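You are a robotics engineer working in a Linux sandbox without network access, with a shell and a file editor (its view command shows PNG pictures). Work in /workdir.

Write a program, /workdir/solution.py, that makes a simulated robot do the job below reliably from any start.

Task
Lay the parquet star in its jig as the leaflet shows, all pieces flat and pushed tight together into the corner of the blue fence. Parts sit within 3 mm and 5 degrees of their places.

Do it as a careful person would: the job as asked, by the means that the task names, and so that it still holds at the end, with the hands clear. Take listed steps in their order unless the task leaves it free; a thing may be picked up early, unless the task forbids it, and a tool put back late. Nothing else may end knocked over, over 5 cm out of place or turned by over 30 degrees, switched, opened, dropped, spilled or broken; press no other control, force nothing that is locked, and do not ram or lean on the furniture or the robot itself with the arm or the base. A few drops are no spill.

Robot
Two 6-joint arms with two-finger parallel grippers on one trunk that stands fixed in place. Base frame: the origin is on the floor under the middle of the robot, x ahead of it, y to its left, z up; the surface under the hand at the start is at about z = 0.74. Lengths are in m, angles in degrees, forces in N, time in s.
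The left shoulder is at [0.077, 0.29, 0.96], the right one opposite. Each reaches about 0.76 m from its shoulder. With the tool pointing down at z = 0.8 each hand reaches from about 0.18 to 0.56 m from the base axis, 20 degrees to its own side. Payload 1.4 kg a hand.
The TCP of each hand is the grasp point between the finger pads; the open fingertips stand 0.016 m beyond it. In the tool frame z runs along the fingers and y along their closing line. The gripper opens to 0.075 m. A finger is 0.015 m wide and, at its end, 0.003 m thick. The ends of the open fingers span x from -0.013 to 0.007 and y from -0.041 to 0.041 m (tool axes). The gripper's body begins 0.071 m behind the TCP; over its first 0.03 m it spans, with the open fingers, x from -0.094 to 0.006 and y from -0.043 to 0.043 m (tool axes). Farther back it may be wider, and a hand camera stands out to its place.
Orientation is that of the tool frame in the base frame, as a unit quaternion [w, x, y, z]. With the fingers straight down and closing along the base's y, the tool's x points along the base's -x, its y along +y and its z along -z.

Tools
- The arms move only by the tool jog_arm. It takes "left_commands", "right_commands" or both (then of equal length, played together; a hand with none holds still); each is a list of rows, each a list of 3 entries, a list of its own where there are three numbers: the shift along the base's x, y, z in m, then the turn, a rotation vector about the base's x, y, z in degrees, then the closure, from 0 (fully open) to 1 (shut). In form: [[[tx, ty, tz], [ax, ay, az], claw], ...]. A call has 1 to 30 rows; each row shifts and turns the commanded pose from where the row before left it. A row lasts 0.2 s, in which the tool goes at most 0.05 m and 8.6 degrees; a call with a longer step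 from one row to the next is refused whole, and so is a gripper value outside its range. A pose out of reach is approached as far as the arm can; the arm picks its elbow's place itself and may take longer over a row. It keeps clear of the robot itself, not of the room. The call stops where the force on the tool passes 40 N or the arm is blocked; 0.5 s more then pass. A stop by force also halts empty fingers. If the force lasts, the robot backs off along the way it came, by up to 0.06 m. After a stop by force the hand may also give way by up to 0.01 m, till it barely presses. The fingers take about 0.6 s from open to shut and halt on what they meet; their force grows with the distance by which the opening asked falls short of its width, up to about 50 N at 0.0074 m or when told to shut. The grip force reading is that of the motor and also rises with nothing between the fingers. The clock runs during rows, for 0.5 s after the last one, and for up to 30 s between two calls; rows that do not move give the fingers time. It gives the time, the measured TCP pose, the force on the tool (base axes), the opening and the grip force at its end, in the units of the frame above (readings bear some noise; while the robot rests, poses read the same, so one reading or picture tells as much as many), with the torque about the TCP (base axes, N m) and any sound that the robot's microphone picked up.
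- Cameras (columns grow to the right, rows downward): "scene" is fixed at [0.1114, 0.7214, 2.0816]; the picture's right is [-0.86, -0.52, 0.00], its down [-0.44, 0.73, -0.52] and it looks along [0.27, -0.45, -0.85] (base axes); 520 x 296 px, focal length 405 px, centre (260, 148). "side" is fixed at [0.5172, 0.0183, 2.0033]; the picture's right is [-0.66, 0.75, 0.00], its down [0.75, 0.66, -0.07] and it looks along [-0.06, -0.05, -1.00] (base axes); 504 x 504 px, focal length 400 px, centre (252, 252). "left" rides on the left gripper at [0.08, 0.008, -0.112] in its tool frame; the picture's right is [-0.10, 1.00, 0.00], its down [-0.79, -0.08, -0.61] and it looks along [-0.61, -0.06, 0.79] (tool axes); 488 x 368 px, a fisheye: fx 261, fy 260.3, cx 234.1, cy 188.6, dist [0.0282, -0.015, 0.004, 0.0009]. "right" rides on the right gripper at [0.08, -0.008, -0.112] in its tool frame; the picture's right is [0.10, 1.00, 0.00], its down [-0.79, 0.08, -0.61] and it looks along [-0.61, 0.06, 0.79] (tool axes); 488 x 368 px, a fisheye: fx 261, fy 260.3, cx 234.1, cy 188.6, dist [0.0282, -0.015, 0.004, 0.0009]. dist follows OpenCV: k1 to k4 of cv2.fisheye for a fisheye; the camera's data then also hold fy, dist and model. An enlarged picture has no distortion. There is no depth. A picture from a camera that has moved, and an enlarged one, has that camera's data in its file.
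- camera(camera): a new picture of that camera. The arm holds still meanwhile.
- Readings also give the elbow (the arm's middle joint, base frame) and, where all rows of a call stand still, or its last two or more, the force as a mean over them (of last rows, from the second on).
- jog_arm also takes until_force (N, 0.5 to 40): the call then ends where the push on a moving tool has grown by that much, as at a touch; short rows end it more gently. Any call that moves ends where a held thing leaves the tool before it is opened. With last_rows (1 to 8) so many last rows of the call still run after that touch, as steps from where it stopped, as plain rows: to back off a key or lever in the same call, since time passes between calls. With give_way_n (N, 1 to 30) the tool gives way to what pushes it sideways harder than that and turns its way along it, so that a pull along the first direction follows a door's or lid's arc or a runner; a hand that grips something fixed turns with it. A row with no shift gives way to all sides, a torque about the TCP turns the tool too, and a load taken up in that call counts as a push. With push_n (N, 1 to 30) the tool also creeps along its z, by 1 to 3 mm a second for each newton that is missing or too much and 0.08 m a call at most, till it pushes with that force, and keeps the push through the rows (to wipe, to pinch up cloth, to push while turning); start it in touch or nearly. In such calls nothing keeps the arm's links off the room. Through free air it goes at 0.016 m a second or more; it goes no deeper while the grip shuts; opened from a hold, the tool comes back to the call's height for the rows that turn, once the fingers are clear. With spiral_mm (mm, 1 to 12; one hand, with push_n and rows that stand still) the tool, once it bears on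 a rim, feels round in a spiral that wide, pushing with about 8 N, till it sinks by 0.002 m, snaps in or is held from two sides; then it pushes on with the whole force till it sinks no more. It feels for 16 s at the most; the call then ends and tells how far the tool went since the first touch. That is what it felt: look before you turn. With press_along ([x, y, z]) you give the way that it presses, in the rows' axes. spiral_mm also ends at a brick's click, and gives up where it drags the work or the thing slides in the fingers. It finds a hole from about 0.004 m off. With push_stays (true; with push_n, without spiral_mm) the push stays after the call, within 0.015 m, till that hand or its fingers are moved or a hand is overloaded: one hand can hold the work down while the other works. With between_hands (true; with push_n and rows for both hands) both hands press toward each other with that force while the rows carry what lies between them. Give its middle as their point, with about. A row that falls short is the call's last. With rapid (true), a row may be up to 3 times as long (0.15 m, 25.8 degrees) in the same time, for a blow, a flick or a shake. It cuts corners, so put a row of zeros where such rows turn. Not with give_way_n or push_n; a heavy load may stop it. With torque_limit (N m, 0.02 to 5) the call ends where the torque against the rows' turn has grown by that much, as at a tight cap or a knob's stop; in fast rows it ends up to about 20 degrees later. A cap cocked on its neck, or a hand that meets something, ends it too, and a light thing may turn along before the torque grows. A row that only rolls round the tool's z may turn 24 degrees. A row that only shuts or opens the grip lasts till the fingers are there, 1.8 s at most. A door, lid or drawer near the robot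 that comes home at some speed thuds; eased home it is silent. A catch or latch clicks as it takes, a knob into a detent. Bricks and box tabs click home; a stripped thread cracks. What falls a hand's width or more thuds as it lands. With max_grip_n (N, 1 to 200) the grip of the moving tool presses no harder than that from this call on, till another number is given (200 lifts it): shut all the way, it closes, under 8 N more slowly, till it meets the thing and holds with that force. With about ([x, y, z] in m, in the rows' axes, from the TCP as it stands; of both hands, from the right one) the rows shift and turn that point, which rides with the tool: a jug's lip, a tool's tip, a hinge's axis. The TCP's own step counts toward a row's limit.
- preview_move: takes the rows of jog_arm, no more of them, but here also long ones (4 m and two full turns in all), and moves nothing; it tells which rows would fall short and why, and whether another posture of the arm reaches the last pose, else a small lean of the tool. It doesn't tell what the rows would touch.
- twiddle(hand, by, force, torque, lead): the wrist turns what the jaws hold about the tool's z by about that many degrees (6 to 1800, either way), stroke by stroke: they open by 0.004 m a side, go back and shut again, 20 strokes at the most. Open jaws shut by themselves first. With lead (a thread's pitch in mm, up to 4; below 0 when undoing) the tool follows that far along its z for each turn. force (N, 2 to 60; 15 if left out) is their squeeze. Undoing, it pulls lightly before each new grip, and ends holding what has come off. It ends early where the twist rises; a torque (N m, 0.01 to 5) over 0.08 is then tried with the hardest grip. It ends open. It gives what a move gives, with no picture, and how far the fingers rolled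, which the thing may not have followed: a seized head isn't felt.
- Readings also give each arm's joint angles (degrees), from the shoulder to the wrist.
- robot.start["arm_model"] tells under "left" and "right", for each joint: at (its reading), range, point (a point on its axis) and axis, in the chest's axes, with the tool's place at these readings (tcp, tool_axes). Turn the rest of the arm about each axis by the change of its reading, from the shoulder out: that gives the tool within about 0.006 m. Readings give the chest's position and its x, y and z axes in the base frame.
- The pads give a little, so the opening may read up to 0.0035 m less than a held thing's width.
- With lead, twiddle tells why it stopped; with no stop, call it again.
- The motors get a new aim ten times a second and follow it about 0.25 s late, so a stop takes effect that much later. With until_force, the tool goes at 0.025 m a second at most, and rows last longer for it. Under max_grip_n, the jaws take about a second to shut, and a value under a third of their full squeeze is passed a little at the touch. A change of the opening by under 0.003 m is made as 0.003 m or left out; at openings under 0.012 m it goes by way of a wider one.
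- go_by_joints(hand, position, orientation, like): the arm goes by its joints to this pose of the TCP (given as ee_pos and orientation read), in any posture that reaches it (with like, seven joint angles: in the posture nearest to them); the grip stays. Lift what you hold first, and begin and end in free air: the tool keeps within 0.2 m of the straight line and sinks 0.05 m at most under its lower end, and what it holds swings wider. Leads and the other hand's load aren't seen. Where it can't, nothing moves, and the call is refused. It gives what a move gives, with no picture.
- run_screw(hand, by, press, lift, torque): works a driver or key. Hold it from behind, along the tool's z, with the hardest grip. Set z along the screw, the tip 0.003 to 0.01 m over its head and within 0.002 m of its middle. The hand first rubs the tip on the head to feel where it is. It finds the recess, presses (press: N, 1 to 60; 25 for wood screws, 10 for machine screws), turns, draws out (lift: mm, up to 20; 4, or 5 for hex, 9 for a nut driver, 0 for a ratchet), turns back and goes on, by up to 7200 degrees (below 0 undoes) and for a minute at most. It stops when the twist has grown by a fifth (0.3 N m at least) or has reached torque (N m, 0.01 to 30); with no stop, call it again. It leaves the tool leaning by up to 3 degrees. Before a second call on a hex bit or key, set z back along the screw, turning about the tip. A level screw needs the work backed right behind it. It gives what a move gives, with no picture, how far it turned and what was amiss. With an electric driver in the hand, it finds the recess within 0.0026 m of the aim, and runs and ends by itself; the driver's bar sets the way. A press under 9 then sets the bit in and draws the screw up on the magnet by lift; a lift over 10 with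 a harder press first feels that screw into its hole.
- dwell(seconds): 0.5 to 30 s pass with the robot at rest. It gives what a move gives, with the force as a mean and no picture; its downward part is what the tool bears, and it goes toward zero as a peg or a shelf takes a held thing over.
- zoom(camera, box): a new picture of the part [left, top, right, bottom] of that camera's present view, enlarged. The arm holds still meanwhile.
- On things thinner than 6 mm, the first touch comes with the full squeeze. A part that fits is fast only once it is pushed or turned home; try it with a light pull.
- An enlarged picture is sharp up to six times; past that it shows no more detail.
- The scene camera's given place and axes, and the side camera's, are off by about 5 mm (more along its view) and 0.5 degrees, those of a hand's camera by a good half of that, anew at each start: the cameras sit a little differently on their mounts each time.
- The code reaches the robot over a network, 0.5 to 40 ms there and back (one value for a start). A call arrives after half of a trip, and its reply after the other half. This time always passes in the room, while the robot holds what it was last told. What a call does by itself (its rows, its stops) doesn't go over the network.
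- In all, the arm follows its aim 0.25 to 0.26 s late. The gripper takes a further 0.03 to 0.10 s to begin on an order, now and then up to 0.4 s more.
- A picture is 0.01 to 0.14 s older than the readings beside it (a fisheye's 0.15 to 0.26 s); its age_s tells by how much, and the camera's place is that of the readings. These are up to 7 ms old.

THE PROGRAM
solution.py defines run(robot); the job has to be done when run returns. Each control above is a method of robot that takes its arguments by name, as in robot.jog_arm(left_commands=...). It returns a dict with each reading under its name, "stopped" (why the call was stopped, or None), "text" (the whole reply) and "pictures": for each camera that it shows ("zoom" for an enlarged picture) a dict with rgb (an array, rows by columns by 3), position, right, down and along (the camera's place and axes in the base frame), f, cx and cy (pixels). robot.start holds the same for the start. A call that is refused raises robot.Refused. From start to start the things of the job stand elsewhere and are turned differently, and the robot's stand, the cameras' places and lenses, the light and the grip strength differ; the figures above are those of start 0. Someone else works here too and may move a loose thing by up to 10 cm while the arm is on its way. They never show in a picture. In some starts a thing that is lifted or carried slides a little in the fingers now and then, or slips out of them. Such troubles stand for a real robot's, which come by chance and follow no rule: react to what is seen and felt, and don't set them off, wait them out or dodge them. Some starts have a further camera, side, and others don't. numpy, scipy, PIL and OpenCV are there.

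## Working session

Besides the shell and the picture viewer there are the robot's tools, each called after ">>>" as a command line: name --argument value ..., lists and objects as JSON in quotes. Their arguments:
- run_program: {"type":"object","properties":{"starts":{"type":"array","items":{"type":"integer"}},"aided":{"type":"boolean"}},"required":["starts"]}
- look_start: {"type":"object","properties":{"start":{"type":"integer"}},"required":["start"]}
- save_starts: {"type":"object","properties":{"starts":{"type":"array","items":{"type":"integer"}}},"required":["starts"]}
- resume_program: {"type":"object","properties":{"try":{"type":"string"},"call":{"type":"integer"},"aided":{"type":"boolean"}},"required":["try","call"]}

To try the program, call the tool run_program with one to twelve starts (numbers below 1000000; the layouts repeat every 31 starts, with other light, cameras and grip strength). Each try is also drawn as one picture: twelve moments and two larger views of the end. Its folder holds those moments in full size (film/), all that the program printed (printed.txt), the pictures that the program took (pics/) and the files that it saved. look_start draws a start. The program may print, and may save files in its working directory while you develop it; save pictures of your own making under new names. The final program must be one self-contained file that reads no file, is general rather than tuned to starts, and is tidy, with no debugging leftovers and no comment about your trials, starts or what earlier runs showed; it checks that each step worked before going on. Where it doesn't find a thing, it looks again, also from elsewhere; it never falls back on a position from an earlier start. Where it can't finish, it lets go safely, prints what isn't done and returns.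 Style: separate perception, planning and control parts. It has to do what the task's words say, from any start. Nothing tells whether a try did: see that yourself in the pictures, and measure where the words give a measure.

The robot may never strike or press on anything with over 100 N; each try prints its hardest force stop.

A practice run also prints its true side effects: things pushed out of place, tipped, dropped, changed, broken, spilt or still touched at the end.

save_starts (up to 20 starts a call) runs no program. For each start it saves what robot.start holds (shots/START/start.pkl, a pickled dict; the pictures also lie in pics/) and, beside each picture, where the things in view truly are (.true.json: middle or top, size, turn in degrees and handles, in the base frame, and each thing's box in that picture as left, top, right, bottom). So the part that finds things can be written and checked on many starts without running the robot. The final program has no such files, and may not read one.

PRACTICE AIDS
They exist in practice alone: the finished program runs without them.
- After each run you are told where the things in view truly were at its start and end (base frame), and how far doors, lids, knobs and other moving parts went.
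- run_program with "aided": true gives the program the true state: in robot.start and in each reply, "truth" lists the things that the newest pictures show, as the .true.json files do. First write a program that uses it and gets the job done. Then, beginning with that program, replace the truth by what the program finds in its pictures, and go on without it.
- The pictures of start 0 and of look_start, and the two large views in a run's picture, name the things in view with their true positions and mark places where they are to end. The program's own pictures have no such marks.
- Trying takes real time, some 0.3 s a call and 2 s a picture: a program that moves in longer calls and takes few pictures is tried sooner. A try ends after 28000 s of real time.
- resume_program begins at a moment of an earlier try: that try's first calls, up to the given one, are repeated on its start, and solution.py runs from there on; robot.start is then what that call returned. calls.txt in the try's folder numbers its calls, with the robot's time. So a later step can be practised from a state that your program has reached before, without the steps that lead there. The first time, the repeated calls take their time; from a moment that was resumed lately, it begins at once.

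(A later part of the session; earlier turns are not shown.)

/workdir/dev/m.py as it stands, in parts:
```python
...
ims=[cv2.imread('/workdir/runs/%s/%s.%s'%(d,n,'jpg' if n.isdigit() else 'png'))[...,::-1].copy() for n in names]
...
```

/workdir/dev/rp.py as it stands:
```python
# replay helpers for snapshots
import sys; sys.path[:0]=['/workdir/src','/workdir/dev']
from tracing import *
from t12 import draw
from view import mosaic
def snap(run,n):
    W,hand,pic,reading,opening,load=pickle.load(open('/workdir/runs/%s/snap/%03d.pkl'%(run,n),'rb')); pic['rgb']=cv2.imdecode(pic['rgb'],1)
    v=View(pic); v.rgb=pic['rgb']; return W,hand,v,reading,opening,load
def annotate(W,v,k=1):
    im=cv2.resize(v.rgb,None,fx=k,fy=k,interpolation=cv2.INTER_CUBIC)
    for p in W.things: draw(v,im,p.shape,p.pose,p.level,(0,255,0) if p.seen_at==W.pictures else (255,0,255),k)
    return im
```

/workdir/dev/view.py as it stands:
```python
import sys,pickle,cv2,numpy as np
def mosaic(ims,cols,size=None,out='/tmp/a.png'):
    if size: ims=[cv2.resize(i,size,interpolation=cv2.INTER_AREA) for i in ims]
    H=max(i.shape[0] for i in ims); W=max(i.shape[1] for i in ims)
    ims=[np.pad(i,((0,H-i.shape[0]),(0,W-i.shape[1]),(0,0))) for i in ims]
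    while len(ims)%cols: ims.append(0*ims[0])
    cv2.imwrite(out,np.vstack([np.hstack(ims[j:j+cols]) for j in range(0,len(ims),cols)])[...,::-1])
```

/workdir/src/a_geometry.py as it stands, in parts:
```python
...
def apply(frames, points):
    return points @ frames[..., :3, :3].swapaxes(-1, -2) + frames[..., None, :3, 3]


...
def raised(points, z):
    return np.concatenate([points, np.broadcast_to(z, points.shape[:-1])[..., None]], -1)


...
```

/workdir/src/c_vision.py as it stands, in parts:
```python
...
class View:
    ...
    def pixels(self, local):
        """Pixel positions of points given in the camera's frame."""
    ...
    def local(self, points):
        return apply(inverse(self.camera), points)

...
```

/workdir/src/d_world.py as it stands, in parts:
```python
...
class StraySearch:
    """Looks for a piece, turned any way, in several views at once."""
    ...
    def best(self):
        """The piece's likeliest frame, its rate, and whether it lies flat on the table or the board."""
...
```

View /tmp/a.png

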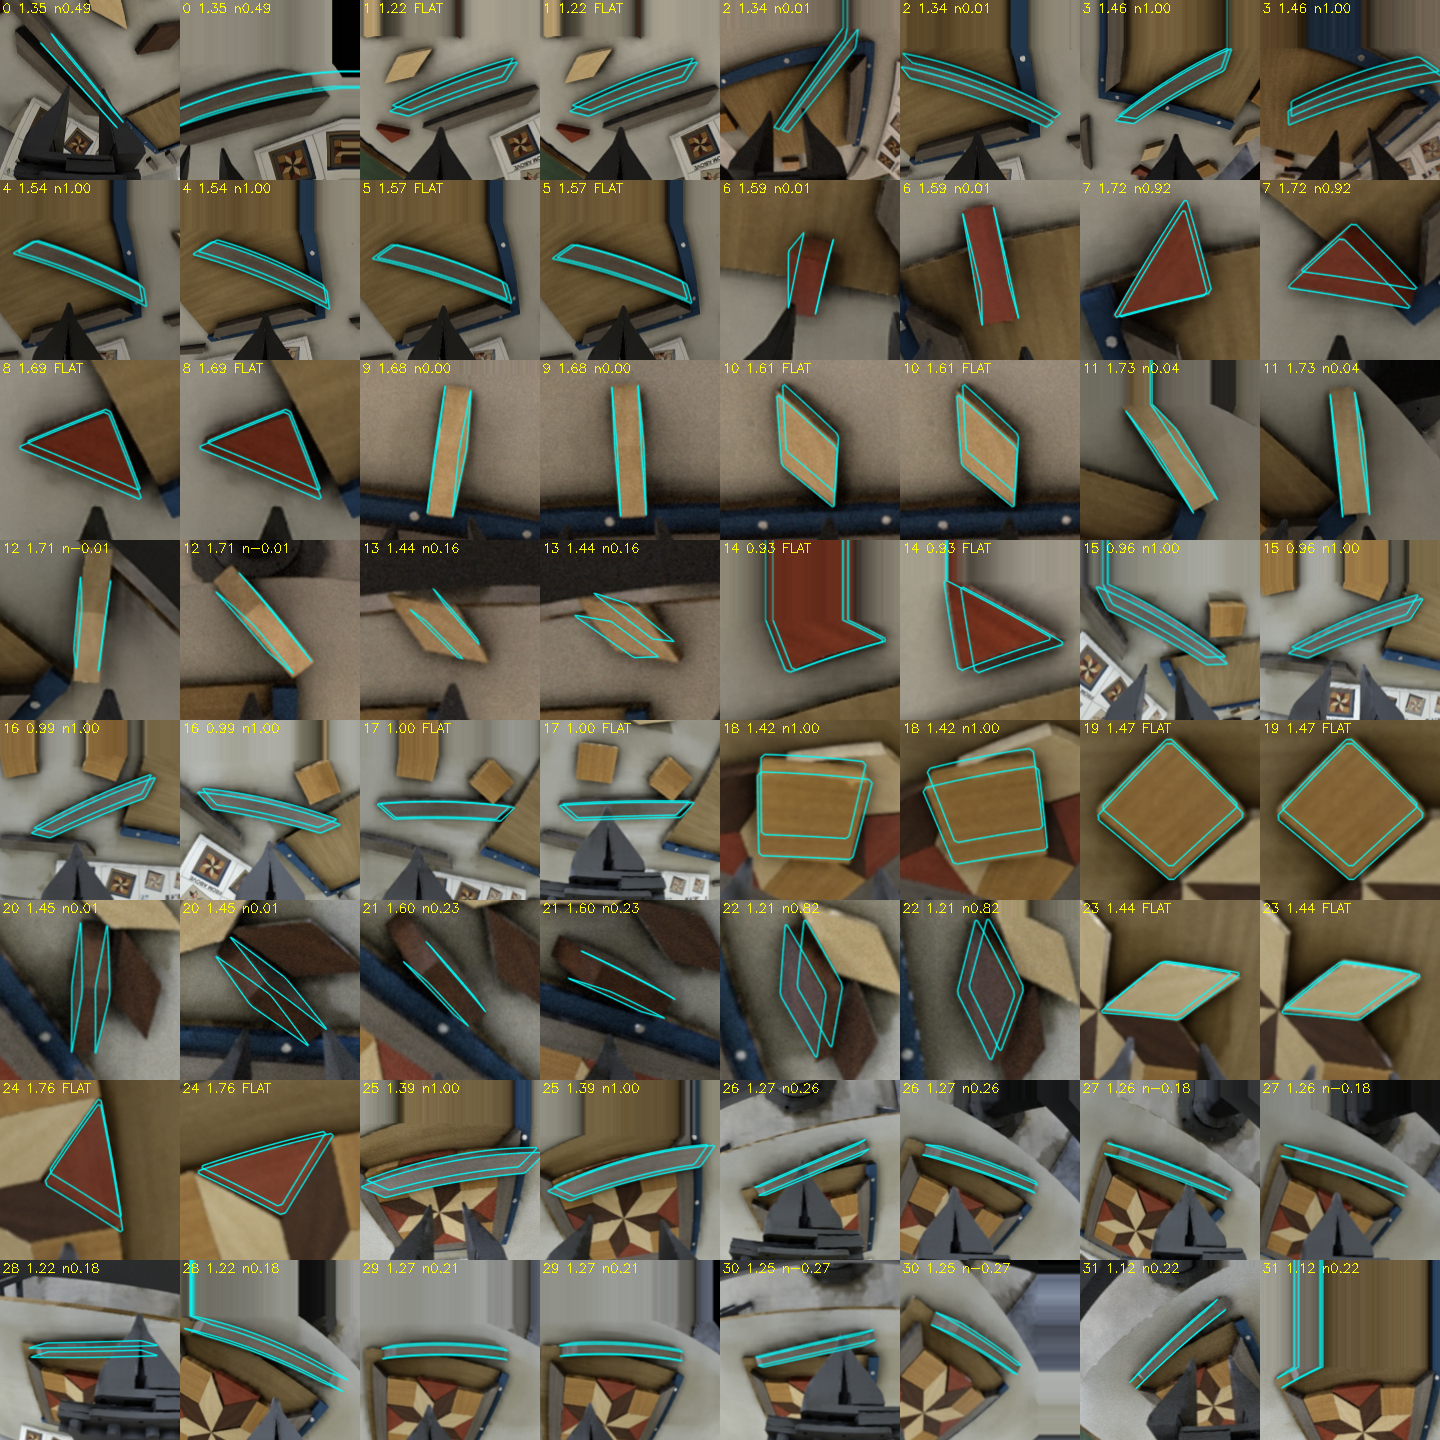

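```bash
cd /workdir/dev; cat s7.py s8.py butter.py tracing.py real.py; ls /tmp/*.pkl
```

```text
# collects seek episodes: views since the last handling
from rp import *
import re
LOG[0]=open('/dev/null','w'); out=[]
for run in sys.argv[2:]:
    pics=[]; cur=None; eps=[]
    for l in open('/workdir/runs/%s/log.txt'%run):
        if re.search(r'BUTTER|RAKE|RESCUE|CARRY|PUSH|DRAG|SEARCH|sought',l):
            if cur and len(pics)>=1: eps.append((cur,pics[-5:])); cur=None
            if 'sought' not in l: pics=[]
        m=re.search(r'pic (\d+)',l)
        if m: pics.append(int(m[1]))
        m=re.search(r'SEEK \w(\d+) \((-?\d+),(-?\d+)',l)
        if m: cur=(int(m[1]),np.array([int(m[2]),int(m[3])])*MM)
    for (idx,c),ns in eps[:19]:
        vs=[]
        for n in ns:
            W,hand,v,reading,opening,load=snap(run,n); W.observe(hand,v,reading,opening,load); v.colours=v.colours.astype(np.float16); vs.append(v)
        out.append((run,ns,idx,c,W,vs)); print(run,ns,nm(W.pieces[idx]),W.pieces[idx].present,flush=True)
pickle.dump(out,open(sys.argv[1],'wb'))
from rp import *
def wire(v,im,shape,at,col,k):
    for z in (0,THICKNESS):
        P=v.pixels(v.local(apply(at,raised(along(closed(shape.outline),.004)[0],z)))); cv2.polylines(im,[np.int32(((P+.5)*k-.5)*16)],True,col,1,cv2.LINE_AA,4)
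def tile(v,shape,at,txt,S=180):
    c=v.pixels(v.local(apply(at,np.array([[0,0,.01]]))))[0]; r=int(np.clip(1.35*shape.radius*260/length(v.local(at[None,:3,3]))[0],40,170)); k=S/2/r
    im=cv2.resize(np.clip(v.rgb*1.3,0,255).astype(np.uint8),None,fx=k,fy=k,interpolation=cv2.INTER_CUBIC); wire(v,im,shape,at,(0,255,255),k)
    im=cv2.getRectSubPix(im,(S,S),tuple(c*k)); cv2.putText(im,txt,(2,12),0,.42,(255,255,0),1); return im
if __name__=='__main__':
  ims=[]
  for i,(run,ns,idx,c,W,vs) in enumerate(pickle.load(open(sys.argv[1],'rb'))):
    for v in vs: v.colours=v.colours.astype(np.float32)
    p=W.pieces[idx]; t=time.time(); S=StraySearch(W,vs,p,c,.13); res=[S.best() for _ in range(2)]; at,rate,flat=res[0]
    print(i,run[-3:],ns,nm(p),p.present,' | '.join('%s %.2f %s'%(fd(a@frame((0,0,THICKNESS/2))),r,'FLAT' if f else '') for a,r,f in res),'%.1fs'%((time.time()-t)/2),flush=True)
    ims+=[tile(v,p.shape,at,'%d %.2f %s'%(i,rate,'FLAT' if flat else 'n%.2f'%at[2,2])) for v in (vs[0],vs[-1])]
  while len(ims)%8: ims.append(ims[0]*0)
  cv2.imwrite(sys.argv[2],np.vstack([np.hstack(ims[i:i+8]) for i in range(0,len(ims),8)])[...,::-1])
# development only: lets pieces fall on purpose, to practise the recovery
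from real import *
RNG=np.random.default_rng(1); P=[0.6]; DROPPED=set(); TILTED=[0.4]
orig=Arm.put_down
def put_down(a,goal):
    p=a.load.piece
    if id(p) in DROPPED or RNG.random()>P[0]: return orig(a,goal)
    DROPPED.add(id(p)); W=a.world; pose=compose(W.jig.pose,goal)
    end=cruising(holding(a.load,pose,W.level_at(pose[:2])),a.load); top=cruising(a.posture,a.load)
    path=route(W,a.hand,top,end,a.load); d=np.cumsum(length(np.diff(path[:,:2],axis=0,prepend=path[:1,:2])))
    k=max(1,int(np.searchsorted(d,RNG.random()*d[-1]))); a.play(np.vstack([line(a.posture,top,12*MM),path[:k]]),0); how='level'
    if RNG.random()<TILTED[0] or (p.shape is STRIP and RNG.random()<.5):
        here=a.posture; az=bearing(here[:2]-shoulder(a.hand)[:2]); room=Room(W)
        g=cruising(posture(here[:3],az,70*DEG,90*DEG*(p.shape is STRIP)),a.load)
        way=cruising(line(here,g,9*MM),a.load)
        if room.joint_room(a.hand,way).min()>0 and room.leaflet_gap(apply(tool_frame(way),np.vstack([HULL_POINTS,a.load.corners]))).min()>.01:
            a.play(way,0); how='tilted'
    log('BUTTER',how,nm(p),pp(a.posture)); count('butter')
    a.set_opening(MAX_OPENING); a.straight(shifted(a.posture,(0,0,.03))); a.set_opening(0)
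    if how=='tilted': a.straight(a.posture*(1,1,1,1,0,0)+(0,0,.02,0,.3,0))
    return False
Arm.put_down=put_down
def go2(robot,p=.6,tilted=.4):
    global RNG
    RNG=np.random.default_rng(int(robot.start['pictures']['left']['rgb'].sum())%100000); P[0]=p; TILTED[0]=tilted; DROPPED.clear(); go(robot)
# development tracing: wraps the program's methods, writes log.txt
import sys,time,pickle,copyreg,traceback,functools,os
import h_job as H
from h_job import *
import h_job,g_control,f_plan
np.set_printoptions(suppress=True,linewidth=200,precision=1)
SH={s.name:s for s in PIECE_SHAPES+(JIG,)}
def _shape(n): return SH[n]
copyreg.pickle(Shape,lambda s:(_shape,(s.name,)))
def _slot(i): return SLOTS[i]
copyreg.pickle(Slot,lambda s:(_slot,(SLOTS.index(s),)))
NAMES='A B S1 T1 T2 D1 D2 D4 D3 S2 S3 D6 D5 D8 D7 S4 T3 T4 C D'.split()
LOG=[None]; T0=[time.time()]; COUNT={}
def log(*a):
    print('%4d'%(time.time()-T0[0]),*a,file=LOG[0],flush=True)
def nm(p): return {'m':'m','w':'w','o':'s','c':'t','a':'r','j':'J'}[p.shape.name[0]]+(str(p.world.pieces.index(p)) if p.shape is not JIG else '')
def ps(p): return '(%.0f,%.0f,%.0f)'%(p[0]*1e3,p[1]*1e3,wrap(p[2])/DEG)
def pp(P): return '(%.0f,%.0f,%.0f h%.0f t%.0f r%.0f)'%(*(P[:3]*1e3),wrap(P[3])/DEG,P[4]/DEG,P[5]/DEG)
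def errs(job,all=False):
    out=[]
    for s,p in job.laid.items():
        e=relative(job.world.jig.pose,p.pose)-job.target(s)
        if all or job.error(s)>1.0*MM: out.append('%s(%.1f,%.1f,%.1f)'%(NAMES[SLOTS.index(s)],e[0]*1e3,e[1]*1e3,wrap(e[2],s.shape.period)/DEG))
    return ' '.join(out)
def wrapm(cls,name,before=None,after=None):
    f=getattr(cls,name)
    @functools.wraps(f)
    def g(self,*a,**k):
        c=before(self,*a,**k) if before else None; r=f(self,*a,**k)
        if after: after(self,r,c,*a,**k)
        return r
    setattr(cls,name,g)
def count(k): COUNT[k]=COUNT.get(k,0)+1
wrapm(Job,'complete',lambda j,s:log('=====',NAMES[len(s)-1]))
wrapm(Job,'carry',lambda j,p:(count('carry'),log('CARRY',p.hand,nm(p.piece),ps(p.piece.pose),pp(p.posture),'open %.0f'%(p.opening*1e3),'->',ps(p.goal),'final' if p.final else 'STAGE','cost %.1f'%p.cost)),
      lambda j,r,c,p:log('   carried',r,'off',((relative(j.world.jig.pose,p.piece.pose)-p.goal)[:2]*1e3),'%.1f'%(wrap(relative(j.world.jig.pose,p.piece.pose)[2]-p.goal[2],p.piece.shape.period)/DEG)))
wrapm(Job,'push',lambda j,p:(count('push'),log('DRAG' if p.drag else 'PUSH',p.hand,nm(p.piece),ps(p.piece.pose),pp(p.posture),'open %.0f'%(p.opening*1e3),'by',(p.stroke*1e3).round(),'gain %.1f'%p.gain,'expect',ps(p.outcome[p.piece]))),
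      lambda j,r,c,p:log('   pushed',ps(p.piece.pose),'miss',(p.piece.pose-p.outcome[p.piece])[:2]*1e3,'%.1f'%(wrap((p.piece.pose-p.outcome[p.piece])[2],p.piece.shape.period)/DEG),'|',errs(j)))
wrapm(Job,'lay_anew',lambda j,s:(count('anew'),log('ANEW',NAMES[SLOTS.index(s)],errs(j))))
wrapm(Job,'review',None,lambda j,r,c:log('REVIEW',errs(j)))
wrapm(Job,'fetch',lambda j,p:(count('fetch'),log('fetch',[nm(q) for q in p])))
wrapm(Job,'search_table',lambda j,p:None if j.all_found() else (count('search'),log('SEARCH, have',sum(p.present for p in j.world.pieces))))
wrapm(Job,'seek',lambda j,p:(count('seek'),log('SEEK',nm(p),ps(p.pose))),lambda j,r,c,p:log('   sought',p.present,ps(p.pose)))
def fd(at): return 'None' if at is None else '(%.0f,%.0f,z%.0f n%.2f)'%(*at[:2,3]*1e3,(at[2,3]-TABLE)*1e3,at[2,2])
wrapm(Job,'rake',None,lambda j,r,c,p,at:log('   raked',r))
wrapm(Arm,'rake',lambda a,p:(count('rake'),log('RAKE',p.hand,nm(p.piece),pp(p.posture),'by',(p.stroke*1e3).round(),'cost %.1f'%-p.gain)))
def _old(self,k):
    if k=='searches': return 0
    raise AttributeError(k)
Thing.__getattr__=_old
def main(robot,Job_=Job,upto=None,logfile='log.txt'):
    LOG[0]=open(logfile,'w'); T0[0]=time.time(); COUNT.clear(); job=Job_(robot); c0=time.process_time(); res='DONE'
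    if upto: del SLOTS[upto:]
    try: job.do()
    except Unfinished as e: res='UNFINISHED '+str(e)
    except Exception: res='CRASH '+traceback.format_exc()[-700:]
    log(res,COUNT,'cpu %.0f'%(time.process_time()-c0)); log(errs(job,True))
    try: job.park(job.arm)
    except Exception: pass
    return job,res+' %s cpu %.0f max err %.1f'%(COUNT,time.process_time()-c0,max([job.error(s) for s in job.laid]+[0])*1e3)
# tracing for runs on the simulated robot
from tracing import *
from t12 import draw
import copy
N=[0]; SNAP=True
def before_obs(W,hand,view,reading,opening,load=None):
    N[0]+=1
    if SNAP:
        pic=dict(PIC[0]); pic['rgb']=cv2.imencode('.png',pic['rgb'])[1]
        pickle.dump((W,hand,pic,reading,opening,load),open('snap/%03d.pkl'%N[0],'wb'))
    return fingertips(W.tool(hand,reading)),{p:(p.pose,p.present) for p in W.pieces},load and load.grasp
def after_obs(W,r,c,hand,view,reading,opening,load=None):
    d=(fingertips(view.camera@inverse(view.mount))-c[0])*1e3; ev=[]
    for p in W.pieces:
        if p not in c[1]: ev.append('+'+nm(p)+ps(p.pose))
        elif c[1][p][1] and not p.present: ev.append('LOST %s %.2f'%(nm(p),p.score))
        elif p.present and not c[1][p][1]: ev.append('FOUND '+nm(p)+ps(p.pose))
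        elif p.present and misfit(p.shape,p.pose,c[1][p][0])>4*MM: ev.append('%s moved %.0f'%(nm(p),misfit(p.shape,p.pose,c[1][p][0])*1e3))
    if load: ev.append('held %.2f %s %.1f'%(load.score,((load.grasp-c[2])[:3,3]*1e3),rotation_vector(load.grasp[:3,:3]@c[2][:3,:3].T)[1]/DEG))
    seen=[p for p in W.things if p.seen_at==W.pictures]
    log('      pic',N[0],hand[0],'tip',d,'seen',len(seen),'%.2f'%np.mean([p.score for p in seen] or [0]),'J%.2f'%W.jig.score if W.jig in seen else '',' '.join(ev))
    im=PIC[0]['rgb'].copy()
    for p in W.things: draw(view,im,p.shape,p.pose,p.level,(0,255,0) if p.seen_at==W.pictures else (255,0,255))
    if load:
        P=view.pixels(apply(inverse(view.mount)@load.grasp,raised(along(closed(load.piece.shape.outline),.004)[0],THICKNESS))); cv2.polylines(im,[np.int32(P*16)],True,(0,255,255),1,cv2.LINE_AA,4)
    cv2.imwrite('%d.jpg'%N[0],im[...,::-1],[cv2.IMWRITE_JPEG_QUALITY,92])
PIC=[None]
wrapm(View,'__init__',lambda v,pic:PIC.__setitem__(0,pic))
wrapm(World,'observe',before_obs,after_obs)
wrapm(Arm,'take',None,lambda a,r,c,reply:(setattr(a,'reply',reply),reply.get('stopped') and log('   STOPPED',reply['stopped'])))
wrapm(Arm,'lower',None,lambda a,r,c,g:log('    lower',r,a.lag*1e3,'F',np.array(a.reply[a.hand+'_contact_force'])))
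wrapm(Arm,'straight',None,lambda a,r,c,g,stride=0,rest=1:stride==6*MM and log('    stroke lag',a.lag*1e3,'F',np.array(a.reply[a.hand+'_contact_force'])))
wrapm(Arm,'pick',None,lambda a,r,c,p:log('    picked',r,'%.1f'%(a.opening*1e3)))
def go(robot,upto=None,Job_=Job):
    os.makedirs('snap',exist_ok=True); job,res=main(robot,Job_,upto=upto); print(res); pickle.dump(job.world,open('world.pkl','wb'))
    for cam in ('side','scene'):
        try:
            v=View(robot.start['pictures'][cam]); c=v.pixels(v.local(raised(placed(np.array([[-.122,-.122]]),job.world.jig.pose),BOARD)))[0]
            r=robot.zoom(camera=cam,box=[int(x) for x in np.r_[c-60,c+60]]); cv2.imwrite('end.png',r['pictures']['zoom']['rgb'][...,::-1]); break
        except Exception: pass
def resumed(robot,run,n):
    """job continuing from the moment of picture n of an earlier run"""
    W=pickle.load(open('/workdir/runs/%s/snap/%03d.pkl'%(run,n),'rb')); hand=W[1]; W=W[0]
    class R(Job):
        def __init__(s,robot):
            s.world=W; s.arms={h:Arm(robot,W,h) for h in HANDS}; s.arm=s.arms[hand]; s.rng=np.random.default_rng(0); s.setbacks=Counter(); s.handled=None; s.laid={}
            for a in s.arms.values(): a.aim_known=False
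            for sl in SLOTS:
                for p in W.pieces:
                    if p.present and p.shape is sl.shape and misfit(p.shape,relative(W.jig.pose,p.pose),sl.pose)<.013: s.laid[sl]=p
        def survey(s): pass
    return R
/tmp/cal_014_start3.pkl
/tmp/cal_014_start5.pkl
/tmp/cols.pkl
/tmp/ep1.pkl
/tmp/ep2.pkl
/tmp/fit.pkl
/tmp/fit2.pkl
/tmp/fit3.pkl
/tmp/ims.pkl
/tmp/pushes.pkl
/tmp/views_014_start3.pkl
/tmp/views_014_start5.pkl
```

```bash
cd /workdir/dev; cat rp.py m.py; cat > s9.py <<'E'
from s8 import *
eps=pickle.load(open(sys.argv[1],'rb')); rows=[]
for i in map(int,sys.argv[2:]):
    run,ns,idx,c,W,vs=eps[i]
    for v in vs: v.colours=v.colours.astype(np.float32)
    p=W.pieces[idx]; at,rate,flat=StraySearch(W,vs,p,c,.13).best(); ims=[]
    for v in vs[-4:]:
        im=np.clip(v.rgb*1.3,0,255).astype(np.uint8)
        P=v.pixels(v.local(apply(at,np.vstack([raised(p.shape.outline,z) for z in (0,THICKNESS)]))))
        for q in P: cv2.circle(im,tuple(int(x) for x in q),2,(0,255,255),-1)
        ims.append(im)
    while len(ims)<4: ims.append(ims[0]*0)
    print(i,run,ns,rate,flat); rows.append(np.hstack(ims))
cv2.imwrite('/tmp/a.png',np.vstack(rows)[...,::-1])
E
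python s9.py /tmp/ep1.pkl 0 1 15 17
```

```text
# replay helpers for snapshots
import sys; sys.path[:0]=['/workdir/src','/workdir/dev']
from tracing import *
from t12 import draw
from view import mosaic
def snap(run,n):
    W,hand,pic,reading,opening,load=pickle.load(open('/workdir/runs/%s/snap/%03d.pkl'%(run,n),'rb')); pic['rgb']=cv2.imdecode(pic['rgb'],1)
    v=View(pic); v.rgb=pic['rgb']; return W,hand,v,reading,opening,load
def annotate(W,v,k=1):
    im=cv2.resize(v.rgb,None,fx=k,fy=k,interpolation=cv2.INTER_CUBIC)
    for p in W.things: draw(v,im,p.shape,p.pose,p.level,(0,255,0) if p.seen_at==W.pictures else (255,0,255),k)
    return im
import sys,cv2; sys.path[:0]=['/workdir/dev']
from view import mosaic
d=sys.argv[1]; cols=int(sys.argv[2]); names=sys.argv[3:]
ims=[cv2.imread('/workdir/runs/%s/%s.%s'%(d,n,'jpg' if n.isdigit() else 'png'))[...,::-1].copy() for n in names]
for im,n in zip(ims,names): cv2.putText(im,n,(4,14),0,.5,(255,255,0),1)
mosaic(ims,cols)
0 036_start102 [32, 33, 34, 35, 36] 1.3534501522448816 False
1 036_start102 [37] 1.222950672907909 True
15 036_start104 [16, 17, 18, 19, 20] 0.964231366464117 False
17 036_start104 [23, 24] 0.9986759259566523 True
```

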